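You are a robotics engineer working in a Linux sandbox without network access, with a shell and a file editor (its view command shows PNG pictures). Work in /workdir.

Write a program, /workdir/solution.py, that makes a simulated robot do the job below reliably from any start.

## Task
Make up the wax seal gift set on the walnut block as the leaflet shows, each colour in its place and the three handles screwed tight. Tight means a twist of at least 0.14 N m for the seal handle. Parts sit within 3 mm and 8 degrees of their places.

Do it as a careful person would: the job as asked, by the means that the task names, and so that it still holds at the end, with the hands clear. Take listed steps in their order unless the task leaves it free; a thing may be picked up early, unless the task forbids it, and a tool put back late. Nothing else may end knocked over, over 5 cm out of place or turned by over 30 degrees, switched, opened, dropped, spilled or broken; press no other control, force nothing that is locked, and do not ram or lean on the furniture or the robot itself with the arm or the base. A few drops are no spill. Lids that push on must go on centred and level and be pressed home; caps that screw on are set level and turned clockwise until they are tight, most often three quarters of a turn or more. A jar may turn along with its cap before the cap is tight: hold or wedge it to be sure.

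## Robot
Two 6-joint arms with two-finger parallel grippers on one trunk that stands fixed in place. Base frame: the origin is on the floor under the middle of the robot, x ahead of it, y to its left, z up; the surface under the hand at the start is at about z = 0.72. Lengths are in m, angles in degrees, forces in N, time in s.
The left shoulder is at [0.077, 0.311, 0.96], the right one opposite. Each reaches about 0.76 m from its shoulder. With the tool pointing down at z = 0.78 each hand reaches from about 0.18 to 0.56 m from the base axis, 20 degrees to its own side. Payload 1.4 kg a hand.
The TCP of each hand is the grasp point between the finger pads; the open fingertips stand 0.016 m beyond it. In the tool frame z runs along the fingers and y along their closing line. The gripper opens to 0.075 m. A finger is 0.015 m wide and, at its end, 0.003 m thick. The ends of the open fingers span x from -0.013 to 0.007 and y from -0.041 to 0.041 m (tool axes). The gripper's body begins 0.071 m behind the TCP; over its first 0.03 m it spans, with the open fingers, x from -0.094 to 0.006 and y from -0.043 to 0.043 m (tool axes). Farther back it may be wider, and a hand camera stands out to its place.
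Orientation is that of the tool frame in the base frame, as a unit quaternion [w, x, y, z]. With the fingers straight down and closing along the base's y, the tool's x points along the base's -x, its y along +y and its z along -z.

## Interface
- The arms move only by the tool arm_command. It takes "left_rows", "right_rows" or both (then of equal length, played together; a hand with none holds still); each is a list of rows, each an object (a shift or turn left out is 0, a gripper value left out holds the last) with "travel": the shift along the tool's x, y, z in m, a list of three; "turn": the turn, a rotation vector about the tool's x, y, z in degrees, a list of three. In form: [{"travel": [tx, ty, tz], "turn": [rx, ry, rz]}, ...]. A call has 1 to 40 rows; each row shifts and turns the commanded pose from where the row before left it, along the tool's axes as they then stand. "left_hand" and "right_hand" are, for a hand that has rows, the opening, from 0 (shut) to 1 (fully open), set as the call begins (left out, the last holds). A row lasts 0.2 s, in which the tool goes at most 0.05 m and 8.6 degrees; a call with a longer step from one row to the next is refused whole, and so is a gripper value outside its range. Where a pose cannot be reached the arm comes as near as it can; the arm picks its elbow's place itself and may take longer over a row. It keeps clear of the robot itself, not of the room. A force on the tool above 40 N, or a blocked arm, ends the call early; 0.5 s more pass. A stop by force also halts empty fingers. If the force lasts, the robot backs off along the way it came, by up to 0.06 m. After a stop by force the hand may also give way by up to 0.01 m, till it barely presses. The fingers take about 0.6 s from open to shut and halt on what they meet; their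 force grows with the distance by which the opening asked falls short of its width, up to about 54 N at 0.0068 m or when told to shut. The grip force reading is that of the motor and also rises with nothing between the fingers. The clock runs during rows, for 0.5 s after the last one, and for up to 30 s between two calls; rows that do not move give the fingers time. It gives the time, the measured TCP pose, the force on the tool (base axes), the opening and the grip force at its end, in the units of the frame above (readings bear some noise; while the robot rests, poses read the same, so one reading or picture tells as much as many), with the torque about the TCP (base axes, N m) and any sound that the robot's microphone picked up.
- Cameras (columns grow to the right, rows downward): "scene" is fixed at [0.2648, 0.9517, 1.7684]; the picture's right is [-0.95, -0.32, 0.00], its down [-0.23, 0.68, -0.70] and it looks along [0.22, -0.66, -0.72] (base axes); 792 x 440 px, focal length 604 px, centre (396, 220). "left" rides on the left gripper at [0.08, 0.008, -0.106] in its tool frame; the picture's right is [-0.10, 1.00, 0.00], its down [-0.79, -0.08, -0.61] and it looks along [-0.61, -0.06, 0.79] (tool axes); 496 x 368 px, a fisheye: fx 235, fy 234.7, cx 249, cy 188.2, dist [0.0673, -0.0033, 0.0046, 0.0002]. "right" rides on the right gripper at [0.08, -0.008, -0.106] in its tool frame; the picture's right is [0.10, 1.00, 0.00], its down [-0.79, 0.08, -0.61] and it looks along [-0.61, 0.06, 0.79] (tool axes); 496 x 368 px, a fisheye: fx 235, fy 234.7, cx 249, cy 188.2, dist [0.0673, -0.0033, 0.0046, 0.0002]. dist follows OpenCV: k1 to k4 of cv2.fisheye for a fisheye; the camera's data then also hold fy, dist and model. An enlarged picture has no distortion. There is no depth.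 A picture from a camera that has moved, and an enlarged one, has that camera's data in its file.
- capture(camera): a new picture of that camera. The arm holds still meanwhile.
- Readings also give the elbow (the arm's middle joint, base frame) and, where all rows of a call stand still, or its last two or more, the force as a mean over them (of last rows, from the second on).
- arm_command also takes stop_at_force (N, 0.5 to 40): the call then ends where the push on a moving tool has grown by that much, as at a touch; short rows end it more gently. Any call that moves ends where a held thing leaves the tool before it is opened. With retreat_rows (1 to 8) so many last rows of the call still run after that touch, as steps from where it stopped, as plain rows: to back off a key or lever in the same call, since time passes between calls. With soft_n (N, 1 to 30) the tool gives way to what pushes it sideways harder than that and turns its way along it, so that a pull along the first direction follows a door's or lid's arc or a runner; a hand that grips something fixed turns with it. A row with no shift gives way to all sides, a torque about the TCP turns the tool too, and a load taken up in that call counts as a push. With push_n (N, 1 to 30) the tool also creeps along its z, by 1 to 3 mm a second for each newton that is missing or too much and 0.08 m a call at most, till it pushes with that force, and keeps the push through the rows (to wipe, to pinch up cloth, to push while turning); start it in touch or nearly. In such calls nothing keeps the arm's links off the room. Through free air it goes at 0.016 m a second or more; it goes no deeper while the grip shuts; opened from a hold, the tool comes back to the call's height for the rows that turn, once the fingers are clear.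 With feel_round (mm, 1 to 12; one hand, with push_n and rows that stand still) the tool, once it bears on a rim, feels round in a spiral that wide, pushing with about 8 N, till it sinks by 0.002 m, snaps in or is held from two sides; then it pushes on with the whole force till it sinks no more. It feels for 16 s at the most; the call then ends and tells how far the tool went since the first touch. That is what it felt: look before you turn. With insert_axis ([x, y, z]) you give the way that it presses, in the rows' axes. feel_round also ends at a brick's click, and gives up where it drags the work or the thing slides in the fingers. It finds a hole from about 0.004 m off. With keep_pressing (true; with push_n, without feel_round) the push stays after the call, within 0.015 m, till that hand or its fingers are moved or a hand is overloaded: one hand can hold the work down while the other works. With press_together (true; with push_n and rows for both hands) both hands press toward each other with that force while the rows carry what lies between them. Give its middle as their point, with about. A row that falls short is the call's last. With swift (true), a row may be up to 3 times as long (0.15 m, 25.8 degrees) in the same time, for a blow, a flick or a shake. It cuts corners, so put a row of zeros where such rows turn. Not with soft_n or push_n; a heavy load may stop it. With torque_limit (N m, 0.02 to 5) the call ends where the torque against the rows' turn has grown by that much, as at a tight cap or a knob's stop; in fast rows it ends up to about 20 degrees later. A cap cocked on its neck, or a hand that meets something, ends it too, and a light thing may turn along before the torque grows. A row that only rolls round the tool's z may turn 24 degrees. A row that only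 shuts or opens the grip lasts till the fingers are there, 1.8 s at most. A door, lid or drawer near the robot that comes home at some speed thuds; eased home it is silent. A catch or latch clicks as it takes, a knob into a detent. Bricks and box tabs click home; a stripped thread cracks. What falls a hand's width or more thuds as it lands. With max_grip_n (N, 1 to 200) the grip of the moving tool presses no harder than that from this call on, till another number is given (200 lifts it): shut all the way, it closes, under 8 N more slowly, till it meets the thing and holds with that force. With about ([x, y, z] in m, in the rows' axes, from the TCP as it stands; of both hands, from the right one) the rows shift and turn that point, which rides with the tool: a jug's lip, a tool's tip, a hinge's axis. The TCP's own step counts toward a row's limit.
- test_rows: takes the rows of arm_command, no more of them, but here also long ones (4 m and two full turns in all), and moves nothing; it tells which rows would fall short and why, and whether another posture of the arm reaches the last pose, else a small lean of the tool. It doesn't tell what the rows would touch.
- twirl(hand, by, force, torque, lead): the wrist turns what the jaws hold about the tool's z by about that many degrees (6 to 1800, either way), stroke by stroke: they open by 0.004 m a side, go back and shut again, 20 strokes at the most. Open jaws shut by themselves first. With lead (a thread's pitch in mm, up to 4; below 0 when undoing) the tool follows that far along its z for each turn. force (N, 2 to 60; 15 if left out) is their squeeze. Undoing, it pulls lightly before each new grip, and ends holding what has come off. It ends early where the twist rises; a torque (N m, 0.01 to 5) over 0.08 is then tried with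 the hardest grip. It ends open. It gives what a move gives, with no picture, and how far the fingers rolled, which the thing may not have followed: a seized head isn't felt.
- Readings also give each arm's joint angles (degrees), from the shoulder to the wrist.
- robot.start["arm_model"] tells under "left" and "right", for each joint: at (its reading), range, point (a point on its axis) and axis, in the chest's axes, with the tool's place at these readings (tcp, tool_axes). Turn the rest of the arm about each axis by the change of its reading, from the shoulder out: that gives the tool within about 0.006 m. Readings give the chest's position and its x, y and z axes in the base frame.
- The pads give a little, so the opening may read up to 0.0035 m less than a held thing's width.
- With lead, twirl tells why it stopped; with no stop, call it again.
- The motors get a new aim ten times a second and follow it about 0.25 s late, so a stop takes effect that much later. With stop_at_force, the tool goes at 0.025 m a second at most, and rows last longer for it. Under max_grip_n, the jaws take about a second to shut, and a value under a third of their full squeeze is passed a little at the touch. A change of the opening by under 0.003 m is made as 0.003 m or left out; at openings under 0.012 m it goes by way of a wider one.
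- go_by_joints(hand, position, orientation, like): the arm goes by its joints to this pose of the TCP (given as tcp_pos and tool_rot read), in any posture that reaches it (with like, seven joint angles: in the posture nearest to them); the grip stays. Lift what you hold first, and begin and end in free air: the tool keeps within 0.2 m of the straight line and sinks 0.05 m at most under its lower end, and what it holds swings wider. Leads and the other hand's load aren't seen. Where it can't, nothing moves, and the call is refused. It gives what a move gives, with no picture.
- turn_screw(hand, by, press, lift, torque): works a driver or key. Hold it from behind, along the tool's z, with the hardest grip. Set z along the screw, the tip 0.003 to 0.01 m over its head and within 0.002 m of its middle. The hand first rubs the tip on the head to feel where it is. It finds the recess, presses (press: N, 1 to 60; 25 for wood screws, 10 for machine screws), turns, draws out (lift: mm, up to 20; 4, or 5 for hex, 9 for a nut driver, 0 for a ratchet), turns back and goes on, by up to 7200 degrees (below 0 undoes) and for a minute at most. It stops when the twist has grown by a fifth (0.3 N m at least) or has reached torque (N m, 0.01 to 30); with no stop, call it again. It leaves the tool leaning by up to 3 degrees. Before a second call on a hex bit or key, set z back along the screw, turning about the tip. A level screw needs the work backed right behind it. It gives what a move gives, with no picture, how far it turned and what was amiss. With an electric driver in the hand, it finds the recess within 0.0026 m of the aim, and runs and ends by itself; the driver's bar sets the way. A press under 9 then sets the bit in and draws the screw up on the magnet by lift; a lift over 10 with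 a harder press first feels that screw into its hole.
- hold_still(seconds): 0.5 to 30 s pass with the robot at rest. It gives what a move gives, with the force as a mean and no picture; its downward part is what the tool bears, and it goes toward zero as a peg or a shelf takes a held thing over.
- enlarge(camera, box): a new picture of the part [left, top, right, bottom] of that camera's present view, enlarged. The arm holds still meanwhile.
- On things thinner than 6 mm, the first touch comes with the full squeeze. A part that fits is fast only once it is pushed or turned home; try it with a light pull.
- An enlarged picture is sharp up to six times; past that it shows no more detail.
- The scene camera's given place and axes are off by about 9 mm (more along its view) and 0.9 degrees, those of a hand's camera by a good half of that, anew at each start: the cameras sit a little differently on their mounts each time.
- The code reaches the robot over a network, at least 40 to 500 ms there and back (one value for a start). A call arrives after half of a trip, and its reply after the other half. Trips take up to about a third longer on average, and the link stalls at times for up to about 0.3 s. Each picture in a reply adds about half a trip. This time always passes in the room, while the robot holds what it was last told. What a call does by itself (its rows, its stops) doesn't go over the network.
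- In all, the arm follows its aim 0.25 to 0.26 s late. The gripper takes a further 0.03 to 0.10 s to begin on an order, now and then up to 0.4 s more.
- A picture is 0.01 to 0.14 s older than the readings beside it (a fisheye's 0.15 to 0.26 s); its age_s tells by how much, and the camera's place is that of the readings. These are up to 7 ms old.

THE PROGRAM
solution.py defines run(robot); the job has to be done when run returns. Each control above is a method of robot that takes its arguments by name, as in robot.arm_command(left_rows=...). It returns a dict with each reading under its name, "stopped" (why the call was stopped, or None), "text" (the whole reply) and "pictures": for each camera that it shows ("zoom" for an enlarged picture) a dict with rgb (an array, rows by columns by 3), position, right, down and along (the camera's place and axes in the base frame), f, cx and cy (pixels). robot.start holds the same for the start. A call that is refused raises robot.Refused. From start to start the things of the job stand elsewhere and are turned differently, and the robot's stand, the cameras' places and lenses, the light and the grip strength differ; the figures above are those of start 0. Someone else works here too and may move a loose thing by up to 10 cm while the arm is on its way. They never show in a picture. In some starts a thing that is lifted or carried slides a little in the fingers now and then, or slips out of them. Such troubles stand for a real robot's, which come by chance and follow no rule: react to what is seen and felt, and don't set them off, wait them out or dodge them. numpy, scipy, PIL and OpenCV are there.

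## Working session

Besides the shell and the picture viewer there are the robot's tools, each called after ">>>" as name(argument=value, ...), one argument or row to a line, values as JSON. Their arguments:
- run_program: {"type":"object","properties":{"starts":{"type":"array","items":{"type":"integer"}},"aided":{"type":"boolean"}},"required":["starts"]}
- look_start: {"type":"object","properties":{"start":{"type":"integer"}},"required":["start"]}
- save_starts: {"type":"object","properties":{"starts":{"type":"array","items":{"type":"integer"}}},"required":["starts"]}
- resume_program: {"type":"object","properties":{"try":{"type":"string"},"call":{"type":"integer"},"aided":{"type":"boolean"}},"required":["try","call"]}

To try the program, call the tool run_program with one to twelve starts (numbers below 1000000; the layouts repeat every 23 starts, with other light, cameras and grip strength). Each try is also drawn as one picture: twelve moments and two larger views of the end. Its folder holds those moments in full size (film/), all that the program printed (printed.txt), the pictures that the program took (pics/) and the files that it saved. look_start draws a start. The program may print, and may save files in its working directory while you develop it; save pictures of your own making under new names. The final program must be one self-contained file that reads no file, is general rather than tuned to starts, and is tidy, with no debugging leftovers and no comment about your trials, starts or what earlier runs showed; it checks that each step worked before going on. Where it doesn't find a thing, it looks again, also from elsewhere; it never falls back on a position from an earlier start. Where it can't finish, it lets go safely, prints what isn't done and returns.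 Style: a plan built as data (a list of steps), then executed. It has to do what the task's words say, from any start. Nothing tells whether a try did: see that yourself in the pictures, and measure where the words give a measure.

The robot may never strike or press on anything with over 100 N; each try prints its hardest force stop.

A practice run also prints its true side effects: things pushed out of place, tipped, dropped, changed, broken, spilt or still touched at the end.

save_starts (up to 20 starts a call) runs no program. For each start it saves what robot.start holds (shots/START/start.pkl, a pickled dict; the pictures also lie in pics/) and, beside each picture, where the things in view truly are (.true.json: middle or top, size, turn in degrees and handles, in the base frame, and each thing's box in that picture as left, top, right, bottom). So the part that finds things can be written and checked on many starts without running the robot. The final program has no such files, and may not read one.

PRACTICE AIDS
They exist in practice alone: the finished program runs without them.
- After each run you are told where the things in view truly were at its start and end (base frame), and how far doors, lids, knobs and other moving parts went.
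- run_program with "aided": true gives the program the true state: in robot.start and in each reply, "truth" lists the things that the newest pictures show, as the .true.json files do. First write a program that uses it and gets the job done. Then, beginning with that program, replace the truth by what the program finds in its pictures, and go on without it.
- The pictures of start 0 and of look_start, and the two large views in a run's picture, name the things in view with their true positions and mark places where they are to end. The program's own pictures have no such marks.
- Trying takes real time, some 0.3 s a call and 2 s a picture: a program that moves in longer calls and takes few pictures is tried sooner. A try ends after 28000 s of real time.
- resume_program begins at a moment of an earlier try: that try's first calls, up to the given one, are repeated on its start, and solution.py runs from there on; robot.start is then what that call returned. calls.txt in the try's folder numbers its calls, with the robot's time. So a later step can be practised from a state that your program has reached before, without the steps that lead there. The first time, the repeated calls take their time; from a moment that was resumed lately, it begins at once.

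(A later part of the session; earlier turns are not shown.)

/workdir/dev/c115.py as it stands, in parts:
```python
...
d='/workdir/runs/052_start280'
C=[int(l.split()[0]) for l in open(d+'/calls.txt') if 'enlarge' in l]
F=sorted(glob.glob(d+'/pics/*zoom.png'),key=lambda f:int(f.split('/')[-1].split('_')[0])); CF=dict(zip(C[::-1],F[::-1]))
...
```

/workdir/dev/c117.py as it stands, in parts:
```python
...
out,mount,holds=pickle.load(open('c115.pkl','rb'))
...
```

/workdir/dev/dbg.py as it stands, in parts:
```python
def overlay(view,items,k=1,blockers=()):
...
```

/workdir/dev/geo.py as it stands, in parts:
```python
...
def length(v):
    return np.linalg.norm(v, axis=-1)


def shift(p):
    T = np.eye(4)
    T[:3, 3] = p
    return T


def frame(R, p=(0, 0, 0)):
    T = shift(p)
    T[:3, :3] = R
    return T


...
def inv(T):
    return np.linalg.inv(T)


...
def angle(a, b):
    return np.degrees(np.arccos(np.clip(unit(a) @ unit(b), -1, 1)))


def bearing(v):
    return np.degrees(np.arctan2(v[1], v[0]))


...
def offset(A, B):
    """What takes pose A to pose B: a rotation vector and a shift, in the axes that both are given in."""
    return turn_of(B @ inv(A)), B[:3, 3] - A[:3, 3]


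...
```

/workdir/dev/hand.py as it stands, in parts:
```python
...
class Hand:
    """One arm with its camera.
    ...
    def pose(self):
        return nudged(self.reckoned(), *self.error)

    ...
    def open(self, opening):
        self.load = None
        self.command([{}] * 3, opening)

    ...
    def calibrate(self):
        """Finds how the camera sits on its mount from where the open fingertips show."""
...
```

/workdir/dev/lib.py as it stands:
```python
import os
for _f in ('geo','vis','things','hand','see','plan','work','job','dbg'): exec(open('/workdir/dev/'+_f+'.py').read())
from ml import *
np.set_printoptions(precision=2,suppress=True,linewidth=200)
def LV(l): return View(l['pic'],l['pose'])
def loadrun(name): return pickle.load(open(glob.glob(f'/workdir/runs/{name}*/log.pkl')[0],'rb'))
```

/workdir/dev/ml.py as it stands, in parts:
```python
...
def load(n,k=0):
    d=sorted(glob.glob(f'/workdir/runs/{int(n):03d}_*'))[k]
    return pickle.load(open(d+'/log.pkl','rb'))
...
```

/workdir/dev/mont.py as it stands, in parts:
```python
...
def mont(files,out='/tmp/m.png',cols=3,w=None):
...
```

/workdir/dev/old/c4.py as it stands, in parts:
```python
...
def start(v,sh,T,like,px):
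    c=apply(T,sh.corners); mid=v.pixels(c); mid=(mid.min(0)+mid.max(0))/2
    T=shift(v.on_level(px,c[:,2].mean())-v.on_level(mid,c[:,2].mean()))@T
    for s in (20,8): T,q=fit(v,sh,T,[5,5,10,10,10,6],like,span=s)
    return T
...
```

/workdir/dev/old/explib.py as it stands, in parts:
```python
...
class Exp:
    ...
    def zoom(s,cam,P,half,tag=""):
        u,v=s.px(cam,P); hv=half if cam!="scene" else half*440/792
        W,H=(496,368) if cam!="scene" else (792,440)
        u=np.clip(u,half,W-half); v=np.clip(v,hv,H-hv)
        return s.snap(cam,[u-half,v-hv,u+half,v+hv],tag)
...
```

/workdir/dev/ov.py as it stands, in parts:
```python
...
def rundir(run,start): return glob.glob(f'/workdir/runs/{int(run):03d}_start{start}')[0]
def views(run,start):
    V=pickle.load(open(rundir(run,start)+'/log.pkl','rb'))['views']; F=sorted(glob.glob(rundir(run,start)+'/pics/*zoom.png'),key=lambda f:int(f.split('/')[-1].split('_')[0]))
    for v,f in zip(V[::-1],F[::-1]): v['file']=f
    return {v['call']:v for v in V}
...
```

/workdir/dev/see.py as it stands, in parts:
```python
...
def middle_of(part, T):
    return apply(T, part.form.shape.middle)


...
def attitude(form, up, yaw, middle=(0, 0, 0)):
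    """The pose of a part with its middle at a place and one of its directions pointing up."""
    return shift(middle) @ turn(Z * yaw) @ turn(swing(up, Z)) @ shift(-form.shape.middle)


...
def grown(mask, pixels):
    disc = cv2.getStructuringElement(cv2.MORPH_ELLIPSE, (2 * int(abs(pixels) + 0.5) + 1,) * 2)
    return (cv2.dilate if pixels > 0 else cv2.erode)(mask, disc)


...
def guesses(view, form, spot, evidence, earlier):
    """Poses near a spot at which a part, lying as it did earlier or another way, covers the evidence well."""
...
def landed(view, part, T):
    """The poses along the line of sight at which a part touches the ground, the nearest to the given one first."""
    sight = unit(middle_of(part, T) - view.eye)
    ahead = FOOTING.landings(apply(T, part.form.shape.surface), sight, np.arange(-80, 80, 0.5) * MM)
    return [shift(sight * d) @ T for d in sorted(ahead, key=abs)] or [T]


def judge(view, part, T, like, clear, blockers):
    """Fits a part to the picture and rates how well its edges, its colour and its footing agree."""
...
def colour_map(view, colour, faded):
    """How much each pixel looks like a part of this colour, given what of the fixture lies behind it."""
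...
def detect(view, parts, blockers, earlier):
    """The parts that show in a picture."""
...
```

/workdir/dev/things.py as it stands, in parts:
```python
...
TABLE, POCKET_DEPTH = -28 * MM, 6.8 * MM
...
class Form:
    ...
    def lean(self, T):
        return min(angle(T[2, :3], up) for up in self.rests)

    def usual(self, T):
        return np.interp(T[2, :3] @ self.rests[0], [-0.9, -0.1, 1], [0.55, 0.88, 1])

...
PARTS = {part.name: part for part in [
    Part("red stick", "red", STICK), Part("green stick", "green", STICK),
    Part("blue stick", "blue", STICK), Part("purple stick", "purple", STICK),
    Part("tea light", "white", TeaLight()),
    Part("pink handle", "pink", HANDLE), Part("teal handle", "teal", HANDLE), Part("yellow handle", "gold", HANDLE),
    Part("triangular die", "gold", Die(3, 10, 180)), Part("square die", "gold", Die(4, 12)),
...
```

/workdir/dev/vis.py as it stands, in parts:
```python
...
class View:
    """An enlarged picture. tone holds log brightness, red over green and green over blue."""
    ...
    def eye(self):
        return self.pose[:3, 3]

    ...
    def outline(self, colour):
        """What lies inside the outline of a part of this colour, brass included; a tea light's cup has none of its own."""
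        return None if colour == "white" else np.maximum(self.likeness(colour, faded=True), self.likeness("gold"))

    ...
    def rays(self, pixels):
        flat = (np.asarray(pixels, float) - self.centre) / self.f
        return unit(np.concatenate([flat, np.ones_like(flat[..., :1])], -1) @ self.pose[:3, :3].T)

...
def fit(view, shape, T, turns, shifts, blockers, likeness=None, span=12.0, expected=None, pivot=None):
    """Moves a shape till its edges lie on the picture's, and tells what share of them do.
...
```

View /tmp/m.png

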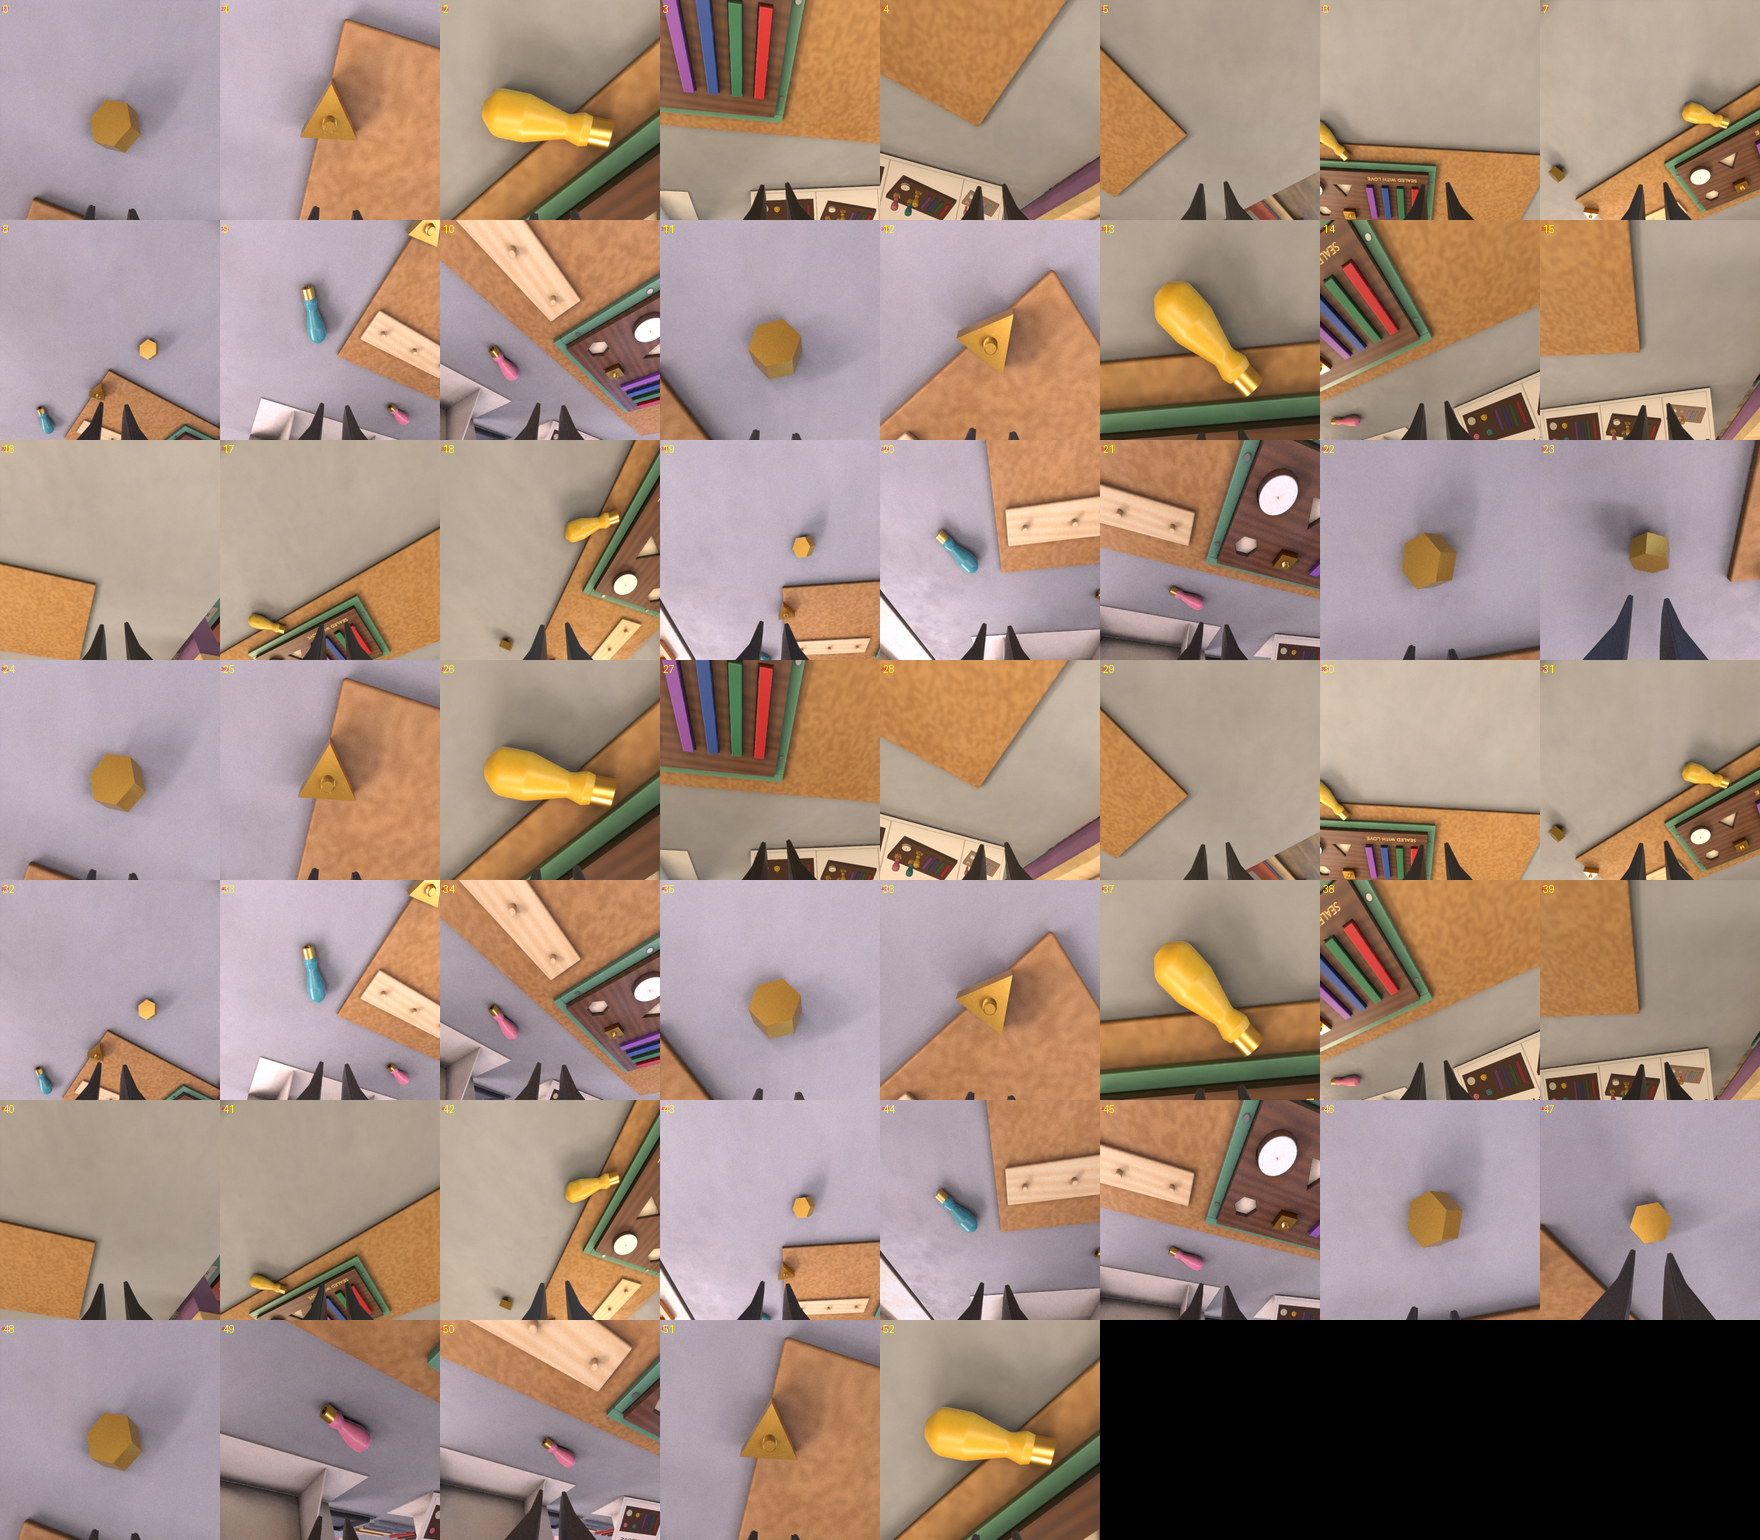

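```bash
cd /workdir; sed -n 876,1060p solution.py; sed -n 412,466p solution.py; cat dev/dbg.py dev/mont.py | head -40
```

```text
NEAREST, CLOSE, LIKELY, CERTAIN = 0.02, 0.3, 0.25, 0.45


@dataclass(eq=False)
class Sighting:
    part: Part
    pose: np.ndarray
    score: float
    distance: float


def middle_of(part, T):
    return apply(T, part.form.shape.middle)


def rivals(a, b):
    """Whether two sightings are accounts of the same thing."""
    reach = 0.55 * (a.part.form.shape.radius + b.part.form.shape.radius)
    return a.part.colour == b.part.colour and length(middle_of(a.part, a.pose) - middle_of(b.part, b.pose)) < reach


def nearest_turn(form, goal, T):
    return max(goal @ form.turns, key=lambda G: (G[:3, :3] * T[:3, :3]).sum())


def attitude(form, up, yaw, middle=(0, 0, 0)):
    """The pose of a part with its middle at a place and one of its directions pointing up."""
    return shift(middle) @ turn(Z * yaw) @ turn(swing(up, Z)) @ shift(-form.shape.middle)


def silhouette(view, things, size=None, corner=0, scale=1):
    mask = np.zeros(size or view.rgb.shape[:2], np.uint8)
    for shape, T in things:
        for solid in shape.solids:
            points = apply(T, solid.corners)
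            if ((points - view.eye) @ view.pose[:3, 2]).min() < NEAREST:
                points = apply(T, spread(*solid.ends, 0.01)[0])
                points = points[(points - view.eye) @ view.pose[:3, 2] > NEAREST]
            if len(points):
                pixels = (view.pixels(points) - corner) * scale
                cv2.fillConvexPoly(mask, cv2.convexHull(np.int32(np.rint(8 * pixels))), 1, shift=3)
    return mask.astype(np.float32)


def grown(mask, pixels):
    disc = cv2.getStructuringElement(cv2.MORPH_ELLIPSE, (2 * int(abs(pixels) + 0.5) + 1,) * 2)
    return (cv2.dilate if pixels > 0 else cv2.erode)(mask, disc)


def search_block(view, middle):
    """The poses near a place at which pale pockets in a green frame match the picture best."""
    step, half, reach = 4, np.array([23, 37]), 85
    pockets, top, border = np.zeros((3, *(2 * half[::-1] + 1)), np.float32)
    for place, outline in POCKETS.values():
        cv2.fillPoly(pockets, [np.int32(8 * ((outline(0) + place) / step + half))], 1, shift=3)
    cv2.fillPoly(top, [np.int32(rectangle(145, 255) / step + half)], 1)
    cv2.polylines(border, [np.int32(rectangle(162, 272) / step + half)], True, 1, 3)
    pattern = np.dstack([pockets / pockets.sum() - (top - pockets) / (top - pockets).sum(), border / border.sum()])
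    signs = np.dstack([view.likeness("pale"), view.likeness("green")])
    grid = np.dstack(np.meshgrid(*[np.arange(-reach, reach + 1) * step * MM] * 2, [0]))
    found = []
    for pitch, yaw in product((-6, -3, 0, 3, 6), range(0, 360, 5)):
        T = turn(view.pose[:3, 0] * pitch, view.eye) @ shift(middle) @ turn(Z * yaw)
        pixels = view.pixels(apply(T, grid))
        score = cv2.matchTemplate(sample(signs, pixels) * view.shows(pixels)[..., None], pattern, cv2.TM_CCORR)
        _, best, _, (i, j) = cv2.minMaxLoc(score)
        found.append((best, T @ shift(grid[j + half[1], i + half[0]])))
    return [T for _, T in sorted(found, key=lambda f: -f[0])[:8]]


def guesses(view, form, spot, evidence, earlier):
    """Poses near a spot at which a part, lying as it did earlier or another way, covers the evidence well."""
    cell, inner, outer = form.shape.radius / 16, 22, 36
    scale, centre = length(spot - view.eye) / view.f / cell, view.pixels(spot)
    pixels = centre + np.dstack(np.meshgrid(*[np.arange(-outer, outer + 1)] * 2)) / scale
    patch = sample(evidence, pixels) * view.shows(pixels, 0)
    sight, tries, kept = unit(spot - view.eye), [], []
    poses = [shift(spot - apply(T, form.shape.middle)) @ T for T in earlier]
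    poses += [attitude(form, up, yaw, spot) for up, yaw in product(form.rests + form.leanings, range(0, 360, form.yaw_step))]
    for i, T in enumerate(poses):
        mask = silhouette(view, [(form.skin, T)], (2 * inner + 1,) * 2, centre - inner / scale, scale)
        _, cover, _, place = cv2.minMaxLoc(cv2.matchTemplate(patch, mask, cv2.TM_CCORR))
        tries.append((cover * (1.05 if i < len(earlier) else form.usual(T) ** 0.5), T, place))
    tries.sort(key=lambda t: -t[0])
    for cover, T, place in tries:
        if len(kept) == form.guesses or (kept and cover < 0.7 * tries[0][0]):
            break
        if all(form.apart(T, other) > 20 for other in kept):
            ray = view.rays(centre + (np.array(place) + inner - outer) / scale)
            kept.append(shift(view.eye + ray * ((spot - view.eye) @ sight) / (ray @ sight) - spot) @ T)
    return kept


def landed(view, part, T):
    """The poses along the line of sight at which a part touches the ground, the nearest to the given one first."""
    sight = unit(middle_of(part, T) - view.eye)
    ahead = FOOTING.landings(apply(T, part.form.shape.surface), sight, np.arange(-80, 80, 0.5) * MM)
    return [shift(sight * d) @ T for d in sorted(ahead, key=abs)] or [T]


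def judge(view, part, T, like, clear, blockers):
    """Fits a part to the picture and rates how well its edges, its colour and its footing agree."""
    form, sight = part.form, middle_of(part, T) - view.eye
    distance, sight = length(sight), unit(sight)
    level = np.ptp(SURFACE.heights[SURFACE.cells(apply(T, form.shape.surface))]) < MM
    tilt = 2 if level and form.lean(T) < 1 else 8
    slack = (3 + 25 * distance * length(sight[:2]) / abs(sight[2])) / abs(sight[2])
    span = max(4.0, 3 * MM * view.f / distance)
    T, edges = fit(view, form.shape, T, [tilt, tilt, 8], 2.5 * np.eye(3) + np.outer(sight, sight) * slack / 2,
                   blockers, view.outline(part.colour), span)
    mask = silhouette(view, [(form.skin, T)])
    beside = grown(mask, span) * (1 - grown(silhouette(view, [(form.shape, T)]), 1)) * (4 if part.colour == "white" else 1)
    covered = (mask * like).sum()
    colour = covered / (covered + (mask * (1 - like) * clear).sum() + (beside * like).sum() + 1)
    whole = min(1, 1.3 * covered / (mask.sum() + 1)) * view.shows(view.pixels(apply(T, form.shape.corners))).mean()
    lacking = landed(view, part, T)[0][:3, 3] - T[:3, 3]
    footing = 0.5 + 0.5 / (1 + (length(lacking) / MM / slack / 2) ** 2)
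    footing *= np.interp(form.lean(T), [4, 10], [1, 0.7 if level else 1]) * np.interp(-sight[2], [0.2, 0.4], [0.3, 1])
    T = shift(lacking * np.interp(distance, [0.12, 0.3], [0.5, 1])) @ T
    return Sighting(part, T, edges * colour * np.sqrt(whole) * footing * form.usual(T), distance)


def colour_map(view, colour, faded):
    """How much each pixel looks like a part of this colour, given what of the fixture lies behind it."""
    like = view.likeness(colour, faded)
    if colour == "green":
        rim = silhouette(view, [(Shape(FRAME), HERE)]) * (1 - silhouette(view, [(Shape(BLOCK), HERE)]))
        return like * (1 - 0.5 * grown(rim, 4))
    if colour == "white":
        return like * (1 - 0.5 * grown(silhouette(view, [(FLOORS, HERE)]), 5))
    if colour == "gold":
        dull = np.clip(6 * (view.tone[..., 2] - 0.3), 0, 1) * (abs(view.tone[..., 1] - 0.35) < 0.3)
        return np.maximum(like, dull * (1 - grown(silhouette(view, [(FIXTURE, HERE)]), 4)))
    return like


def identify(view, parts, spot, clear, blockers, earlier):
    """The best account of a patch of colour: one of some parts, as it was seen earlier or in a new pose."""
    def belief(new):
        form = new.part.form
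        known = any(s.part is new.part and s.score > LIKELY and s.distance < CLOSE and form.apart(s.pose, new.pose) < 20
                    for s in earlier)
        return new.score * (1.3 if known and form.is_unclear(new.pose, unit(spot - view.eye)) else 1)

    earlier = [s for s in earlier if s.part in parts and length(middle_of(s.part, s.pose) - spot) < 0.06
               and silhouette(view, [(s.part.form.shape, s.pose)], (1, 1), view.pixels(spot)).any()]
    likes = {colour: colour_map(view, colour, faded=True) * clear for colour in {part.colour for part in parts}}
    best, starts = None, [(s.part, s.pose) for s in earlier]
    for part in parts:
        like, poses = likes[part.colour], [s.pose for s in earlier if s.part is part]
        starts += [(part, T) for guess in guesses(view, part.form, spot, like - (1 - like) * clear, poses)
                   for T in landed(view, part, guess)]
    while starts:
        new = max((judge(view, part, T, likes[part.colour], clear, blockers) for part, T in starts), key=belief)
        if best and new.score < best.score + 0.02:
            break
        best, starts = new, [(new.part, new.pose @ slide) for slide in new.part.form.slides]
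    return best


def detect(view, parts, blockers, earlier):
    """The parts that show in a picture."""
    found, blockers = [], list(blockers)
    taken = grown(silhouette(view, blockers), 2)
    for colour in dict.fromkeys(part.colour for part in PARTS.values()):
        suspects = [p for p in parts if colour in (p.colour, IN_GLARE.get(p.colour))]
        left = grown(grown(np.uint8(colour_map(view, colour, faded=False) * (1 - taken) > 0.6), -3), 3)
        while suspects and left.any():
            _, labels, stats, centres = cv2.connectedComponentsWithStats(left)
            blob = 1 + stats[1:, cv2.CC_STAT_AREA].argmax()
            ray = view.rays(centres[blob])
            distance = min(GROUND.landings((view.eye - 8 * MM * Z)[None], ray, np.arange(0.04, 1, MM)), default=1)
            spot, area = view.eye + distance * ray, stats[blob, cv2.CC_STAT_AREA] * (distance / view.f / MM) ** 2
            fitting = [p for p in suspects if 0.12 * (p.form.shape.radius / MM) ** 2 < area < 4000]
            on_table = -0.34 < spot[0] < 0.3 and abs(spot[1]) < 0.56
            best = on_table and identify(view, fitting, spot, 1 - taken, blockers + [(RAISED, HERE)], earlier)
            if best and best.score > 0.15:
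                found.append(best)
                blockers.append((best.part.form.shape, best.pose))
                mask = grown(silhouette(view, blockers[-1:]), MM * view.f / distance)
                taken, left = np.maximum(taken, mask), grown(grown(left * np.uint8(1 - mask), -3), 3)
            else:
                left[labels == blob] = 0
    return found
        return [np.concatenate(x) for x in zip(*found)]


class Relief:
    """The heights of what is on the table, on a grid of millimetres."""
    HALF = np.array([420, 640])

    def __init__(self, things=(), heights=None):
        self.heights = np.full(2 * self.HALF, TABLE, np.float32) if heights is None else heights.copy()
        for shape, T in things:
            for solid in shape.solids:
                corners = self.cells(apply(T, solid.corners))
                i, j = np.mgrid[tuple(slice(c.min(), c.max() + 1) for c in corners)]
                planes = solid.planes @ inv(T)
                side = (np.dstack([i, j]) - self.HALF) * MM @ planes[:, :2].T + planes[:, 3]
                level = -side / np.where(abs(planes[:, 2]) < 1e-6, 1e-6, planes[:, 2])
                top, bottom = level[..., planes[:, 2] > -1e-6].min(-1), level[..., planes[:, 2] <= -1e-6].max(-1)
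                self.heights[i, j] = np.maximum(self.heights[i, j], np.where(top > bottom, top, TABLE))

    def cells(self, points):
        return tuple(np.clip(np.rint(points[..., k] / MM).astype(int) + n, 0, 2 * n - 1) for k, n in enumerate(self.HALF))

    def pocketed(self):
        heights = self.heights.copy()
        for middle, outline in POCKETS.values():
            cv2.fillConvexPoly(heights, np.int32(np.rint(outline(0) + middle + self.HALF))[:, ::-1], -POCKET_DEPTH)
        return Relief(heights=heights)

    def widened(self, mm):
        return Relief(heights=(cv2.dilate if mm > 0 else cv2.erode)(self.heights, np.ones((2 * abs(mm) + 1,) * 2)))

    def gap(self, points):
        return points[..., 2] - self.heights[self.cells(points)]

    def landings(self, points, direction, ahead):
        """The distances ahead at which points that go in a direction touch down."""
        down = self.gap(points + ahead[:, None, None] * direction).min(1) <= 0
        return ahead[1:][down[1:] & ~down[:-1]]


FIXTURE, BARE, RAISED, HERE = Fixture(POCKETS.values()), Fixture([]), Shape(BOARD, FRAME, BLOCK), np.eye(4)
FLOORS = Shape(*[prism(outline(-1) + middle, -4, -3) for middle, outline in POCKETS.values()])
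GROUND = Relief([(FIXTURE, HERE)])
SURFACE = GROUND.pocketed()
FOOTING = SURFACE.widened(-4)


def tilted(tilt, headings):
    return [(turn(Z * heading) @ turn(Y * tilt))[:3, 2] for heading in headings]


def spins(count, axis=Z, about=(0, 0, 0)):
    return np.array([turn(axis * 360 * i / count, about) for i in range(count)])


def overlay(view,items,k=1,blockers=()):
    im=cv2.resize(view.rgb,None,fx=k,fy=k,interpolation=cv2.INTER_CUBIC) if k!=1 else view.rgb.copy()
    for shape,T,col in items:
        P,_,o=shape.edges(apply(inv(T),view.eye),max(0.6*MM,5*length(T[:3,3]-view.eye)/view.f)); P=apply(T,P)
        hid=view.hidden(P,blockers)
        for p,oo in zip(view.pixels(P[~hid]),o[~hid]):
            if abs(p).max()<3000:
                q=((p+.5)*k-.5).round().astype(int); im[max(q[1],0):max(q[1]+1+(k>1),0),max(q[0],0):max(q[0]+1+(k>1),0)]=col if oo else (255,255,255)
    return im
def pic_pose(p): return frame(np.array([p[k] for k in ("right","down","along")]).T,p["position"])
def read_pose(r, h):
    q = r[h + "_tool_rot"]
    return frame(Rotation.from_quat([q[1], q[2], q[3], q[0]]).as_matrix(), r[h + "_tcp_pos"])
import sys
from PIL import Image, ImageDraw
def mont(files,out='/tmp/m.png',cols=3,w=None):
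    ims=[Image.open(f).convert('RGB') if isinstance(f,str) else Image.fromarray(f) for f in files]
    if w: ims=[i.resize((w,int(i.height*w/i.width)),Image.LANCZOS) for i in ims]
    W=max(i.width for i in ims); H=max(i.height for i in ims)
    cols=min(cols,len(ims)); rows=(len(ims)+cols-1)//cols
    m=Image.new('RGB',(W*cols,H*rows))
    for k,i in enumerate(ims):
        m.paste(i,((k%cols)*W,(k//cols)*H))
        ImageDraw.Draw(m).text(((k%cols)*W+3,(k//cols)*H+3),files[k].split('/')[-1] if isinstance(files[k],str) else str(k),fill=(255,255,0))
    m.save(out)
if __name__=='__main__':
    import glob
    d=glob.glob(f'/workdir/runs/{int(sys.argv[1]):03d}_*')[0]
    fs=[]
    for a in sys.argv[2].split(','):
        fs+=sorted(glob.glob(f'{d}/pics/{int(a):03d}_*.png'))
    mont(fs,cols=int(sys.argv[3]) if len(sys.argv)>3 else 3,w=int(sys.argv[4]) if len(sys.argv)>4 else None,out=sys.argv[5] if len(sys.argv)>5 else '/tmp/m.png')
```

>>> save_starts(
  starts=[286],
)

```text
shots/286: start.pkl, pics/000_scene.true.json, pics/000_right.true.json, pics/000_left.true.json
```

```bash
cd /workdir/dev; export OMP_NUM_THREADS=1; cat > fv.py <<'E'
"""views of a final-build run, from the readings"""
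from ov import *
import json
def cam(j): return frame(Rotation.from_matrix(np.array([j[k] for k in ('right','down','along')]).T).as_matrix(), j['position'])
def pic(f): return dict(json.load(open(f.replace('.png','.json'))),rgb=np.array(Image.open(f).convert('RGB')))
def files(run,start):
    d=rundir(run,start); C=[int(l.split()[0]) for l in open(d+'/calls.txt') if 'enlarge' in l]
    F=sorted(glob.glob(d+'/pics/*zoom.png'),key=lambda f:int(f.split('/')[-1].split('_')[0])); return dict(zip(C[::-1],F[::-1]))
E
cat > c118.py <<'E'
from fv import *
CF=files(54,286); S=pickle.load(open('/workdir/shots/286/start.pkl','rb'))
class R: start=S
h=Hand(R,'right'); nom=h.mount; c0=sorted(CF)[4]
h.enlarge=lambda w: View(pic(CF[c0]),h.pose@h.mount); print(c0,h.calibrate(),offset(nom,h.mount)[1]*1000); mount=h.mount
B=shift([-.516,-.125,-.748]); ims=[]; part=PARTS['hexagonal die']; form=part.form; out=[]
for c in map(int,sys.argv[1:]):
    p=pic(CF[c]); v=View(p,B@cam(p)@inv(nom)@mount); out.append((c,CF[c],v.pose))
    found=detect(v,[PARTS[n] for n in ('hexagonal die','triangular die','yellow handle')],[],[])
    print(c,[(s.part.name[:3],round(s.score,2),round(angle(s.pose[:3,2],Z)),(middle_of(s.part,s.pose)*1000).round()) for s in found])
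    like=colour_map(v,'gold',True); clear=np.ones_like(like)
    left=grown(grown(np.uint8(colour_map(v,'gold',False)>.6),-3),3); _,lab,st,ce=cv2.connectedComponentsWithStats(left)
    b=1+np.argmin([length(x-np.array(like.shape)[::-1]/2) for x in ce[1:]]); ray=v.rays(ce[b]); spot=v.eye+ray*(TABLE+.01-v.eye[2])/ray[2]
    G=guesses(v,form,spot,2*like-1,[]); print('   guesses',[round(angle(g[:3,2],Z)) for g in G])
    res=[]
    for up,yaw in product(form.rests+form.leanings,range(0,360,20)):
        T=landed(v,part,attitude(form,up,yaw,spot))[0]; s=judge(v,part,T,like,clear,[]); res.append(s)
    for lo,hi in ((0,10),(10,70),(70,120),(120,181)):
        s=max((s for s in res if lo<=angle(s.pose[:3,2],Z)<hi),key=lambda s:s.score)
        e=fit(v,form.shape,s.pose,2,2,[],v.outline('gold'),2)[1]
        print('   tilt %.0f score %.2f edges %.2f usual %.2f lean %.0f up-heading %.0f'%(angle(s.pose[:3,2],Z),s.score,e,form.usual(s.pose),form.lean(s.pose),bearing(s.pose[2,:3])%60))
    ims.append(overlay(v,[(form.shape,s.pose,(255,0,255))]+[(x.part.form.shape,x.pose,(0,255,255)) for x in found]))
pickle.dump(out,open('c118.pkl','wb')); mont(ims,cols=3,w=520)
E
python3 c118.py 272 315 365 368 375 459 463
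```

```text
19 False [0. 0. 0.]
272 [('yel', np.float64(0.25), 1, array([-202., -340.,    7.]))]
   guesses [42, 21, 21, 21, 42, 42, 42, 42, 42, 21]
   tilt 1 score 0.32 edges 0.37 usual 1.00 lean 1 up-heading 49
   tilt 38 score 0.24 edges 0.46 usual 0.98 lean 38 up-heading 4
   tilt 90 score 0.16 edges 0.24 usual 0.89 lean 0 up-heading 60
   tilt 142 score 0.18 edges 0.56 usual 0.60 lean 128 up-heading 56
315 [('tri', np.float64(0.53), 11, array([ -75., -368.,   -6.]))]
   guesses [90, 90, 90, 21, 21, 0, 21, 21, 21, 42]
   tilt 6 score 0.15 edges 0.24 usual 1.00 lean 6 up-heading 24
   tilt 37 score 0.17 edges 0.30 usual 0.98 lean 37 up-heading 41
   tilt 103 score 0.20 edges 0.33 usual 0.83 lean 14 up-heading 55
   tilt 160 score 0.13 edges 0.46 usual 0.55 lean 109 up-heading 12
365 [('hex', np.float64(0.23), 39, array([-200., -340.,   -8.]))]
   guesses [42, 21, 21, 42, 21, 42, 42, 42, 21, 42]
   tilt 1 score 0.25 edges 0.39 usual 1.00 lean 1 up-heading 1
   tilt 39 score 0.24 edges 0.47 usual 0.98 lean 39 up-heading 4
   tilt 90 score 0.15 edges 0.21 usual 0.89 lean 1 up-heading 59
   tilt 141 score 0.17 edges 0.56 usual 0.60 lean 128 up-heading 56
368 [('tri', np.float64(0.57), 15, array([ -76., -368.,   -5.]))]
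   guesses [90, 90, 90, 21, 0, 21, 21, 21, 42, 90]
   tilt 3 score 0.13 edges 0.22 usual 1.00 lean 3 up-heading 32
   tilt 17 score 0.13 edges 0.24 usual 1.00 lean 17 up-heading 8
   tilt 86 score 0.28 edges 0.41 usual 0.90 lean 8 up-heading 53
   tilt 163 score 0.13 edges 0.51 usual 0.55 lean 103 up-heading 18
375 [('yel', np.float64(0.88), 96, array([-130.,  -50.,  -12.]))]
   guesses [42, 42, 21, 42, 42, 21, 42, 42, 42, 21]
   tilt 7 score 0.07 edges 0.10 usual 1.00 lean 7 up-heading 44
   tilt 15 score 0.25 edges 0.32 usual 1.00 lean 15 up-heading 44
   tilt 79 score 0.22 edges 0.34 usual 0.91 lean 12 up-heading 54
   tilt 161 score 0.15 edges 0.35 usual 0.55 lean 109 up-heading 4
459 [('hex', np.float64(0.23), 39, array([-199., -340.,   -8.]))]
   guesses [42, 21, 21, 21, 42, 42, 42, 42, 21, 42]
   tilt 0 score 0.35 edges 0.36 usual 1.00 lean 0 up-heading 7
   tilt 39 score 0.23 edges 0.46 usual 0.98 lean 39 up-heading 4
   tilt 90 score 0.17 edges 0.26 usual 0.89 lean 4 up-heading 4
   tilt 141 score 0.17 edges 0.56 usual 0.60 lean 128 up-heading 56
463 []
   guesses [42]
   tilt 1 score 0.02 edges 0.18 usual 1.00 lean 1 up-heading 30
   tilt 46 score 0.02 edges 0.17 usual 0.97 lean 46 up-heading 5
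   tilt 90 score 0.02 edges 0.15 usual 0.89 lean 1 up-heading 59
   tilt 139 score 0.01 edges 0.13 usual 0.61 lean 131 up-heading 60
```

```bash
cd /workdir/dev; export OMP_NUM_THREADS=1; python3 - <<'E'
from fv import *
CF=files(54,286)
for c in sorted(CF)[:9]:
    p=pic(CF[c]); print(c,p['position'],p['f'],p['cx'],p['cy'])
print(sorted(c for c in CF if 235<c<280))
E
sed -i 's/c0=sorted(CF)\[4\]/c0=next(c for c in sorted(CF) if pic(CF[c])["position"][1]<-.4)/' c118.py; python3 c118.py 272 312 350 353 365 445 448 459 | grep -v guesses
```

```text
5 [0.2174, 0.4584, 1.0651] 496.3 247.8 137.6
9 [0.3278, 0.1686, 1.0868] 451.6 250.6 470.9
13 [0.3449, 0.0963, 1.0243] 405.2 247.8 431.0
16 [0.4312, 0.2748, 1.0188] 404.8 255.6 431.6
19 [0.4121, 0.1803, 0.9696] 405.0 250.4 431.2
22 [0.2193, -0.4557, 1.0647] 496.3 247.8 137.6
26 [0.3287, -0.161, 1.0881] 454.2 252.1 472.1
29 [0.4653, -0.1249, 0.9439] 405.2 247.8 431.0
32 [0.3892, -0.0038, 0.9218] 405.0 253.0 431.4
[241, 244, 253, 260, 263, 266, 269, 272, 275]
22 True [-0.66 -1.52 -0.59]
272 [('yel', np.float64(0.25), 1, array([-201., -341.,    7.]))]
   tilt 1 score 0.32 edges 0.36 usual 1.00 lean 1 up-heading 46
   tilt 38 score 0.23 edges 0.45 usual 0.98 lean 38 up-heading 4
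   tilt 91 score 0.16 edges 0.21 usual 0.89 lean 1 up-heading 59
   tilt 142 score 0.18 edges 0.56 usual 0.60 lean 128 up-heading 56
312 [('hex', np.float64(0.26), 2, array([-194., -341.,  -15.]))]
   tilt 5 score 0.29 edges 0.36 usual 1.00 lean 5 up-heading 38
   tilt 38 score 0.22 edges 0.46 usual 0.98 lean 38 up-heading 3
   tilt 90 score 0.16 edges 0.23 usual 0.89 lean 3 up-heading 3
   tilt 142 score 0.16 edges 0.57 usual 0.60 lean 128 up-heading 57
350 [('hex', np.float64(0.26), 39, array([-200., -340.,   -8.]))]
   tilt 1 score 0.26 edges 0.30 usual 1.00 lean 1 up-heading 21
   tilt 39 score 0.26 edges 0.49 usual 0.98 lean 39 up-heading 4
   tilt 89 score 0.17 edges 0.26 usual 0.89 lean 1 up-heading 1
   tilt 141 score 0.19 edges 0.59 usual 0.60 lean 129 up-heading 56
353 [('hex', np.float64(0.24), 39, array([-199., -335.,  -11.]))]
   tilt 1 score 0.15 edges 0.21 usual 1.00 lean 1 up-heading 40
   tilt 39 score 0.24 edges 0.43 usual 0.98 lean 39 up-heading 4
   tilt 90 score 0.21 edges 0.35 usual 0.89 lean 3 up-heading 3
   tilt 141 score 0.18 edges 0.52 usual 0.60 lean 128 up-heading 56
365 [('yel', np.float64(0.23), 1, array([-200., -340.,    7.]))]
   tilt 0 score 0.26 edges 0.31 usual 1.00 lean 0 up-heading 32
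   tilt 38 score 0.23 edges 0.47 usual 0.98 lean 38 up-heading 4
   tilt 90 score 0.15 edges 0.22 usual 0.89 lean 1 up-heading 59
   tilt 141 score 0.17 edges 0.56 usual 0.60 lean 128 up-heading 56
445 [('hex', np.float64(0.25), 39, array([-200., -340.,   -8.]))]
   tilt 1 score 0.21 edges 0.24 usual 1.00 lean 1 up-heading 56
   tilt 39 score 0.25 edges 0.49 usual 0.98 lean 39 up-heading 4
   tilt 92 score 0.19 edges 0.26 usual 0.89 lean 2 up-heading 60
   tilt 141 score 0.19 edges 0.59 usual 0.60 lean 129 up-heading 56
448 [('hex', np.float64(0.45), 35, array([-197., -338.,  -10.]))]
   tilt 2 score 0.25 edges 0.28 usual 1.00 lean 2 up-heading 26
   tilt 33 score 0.45 edges 0.66 usual 0.98 lean 33 up-heading 3
   tilt 89 score 0.33 edges 0.41 usual 0.89 lean 4 up-heading 3
   tilt 148 score 0.38 edges 0.98 usual 0.57 lean 121 up-heading 53
459 [('hex', np.float64(0.22), 39, array([-198., -341.,   -8.]))]
   tilt 1 score 0.31 edges 0.36 usual 1.00 lean 1 up-heading 41
   tilt 39 score 0.22 edges 0.45 usual 0.98 lean 39 up-heading 4
   tilt 90 score 0.17 edges 0.27 usual 0.89 lean 3 up-heading 3
   tilt 141 score 0.17 edges 0.56 usual 0.60 lean 128 up-heading 56
```

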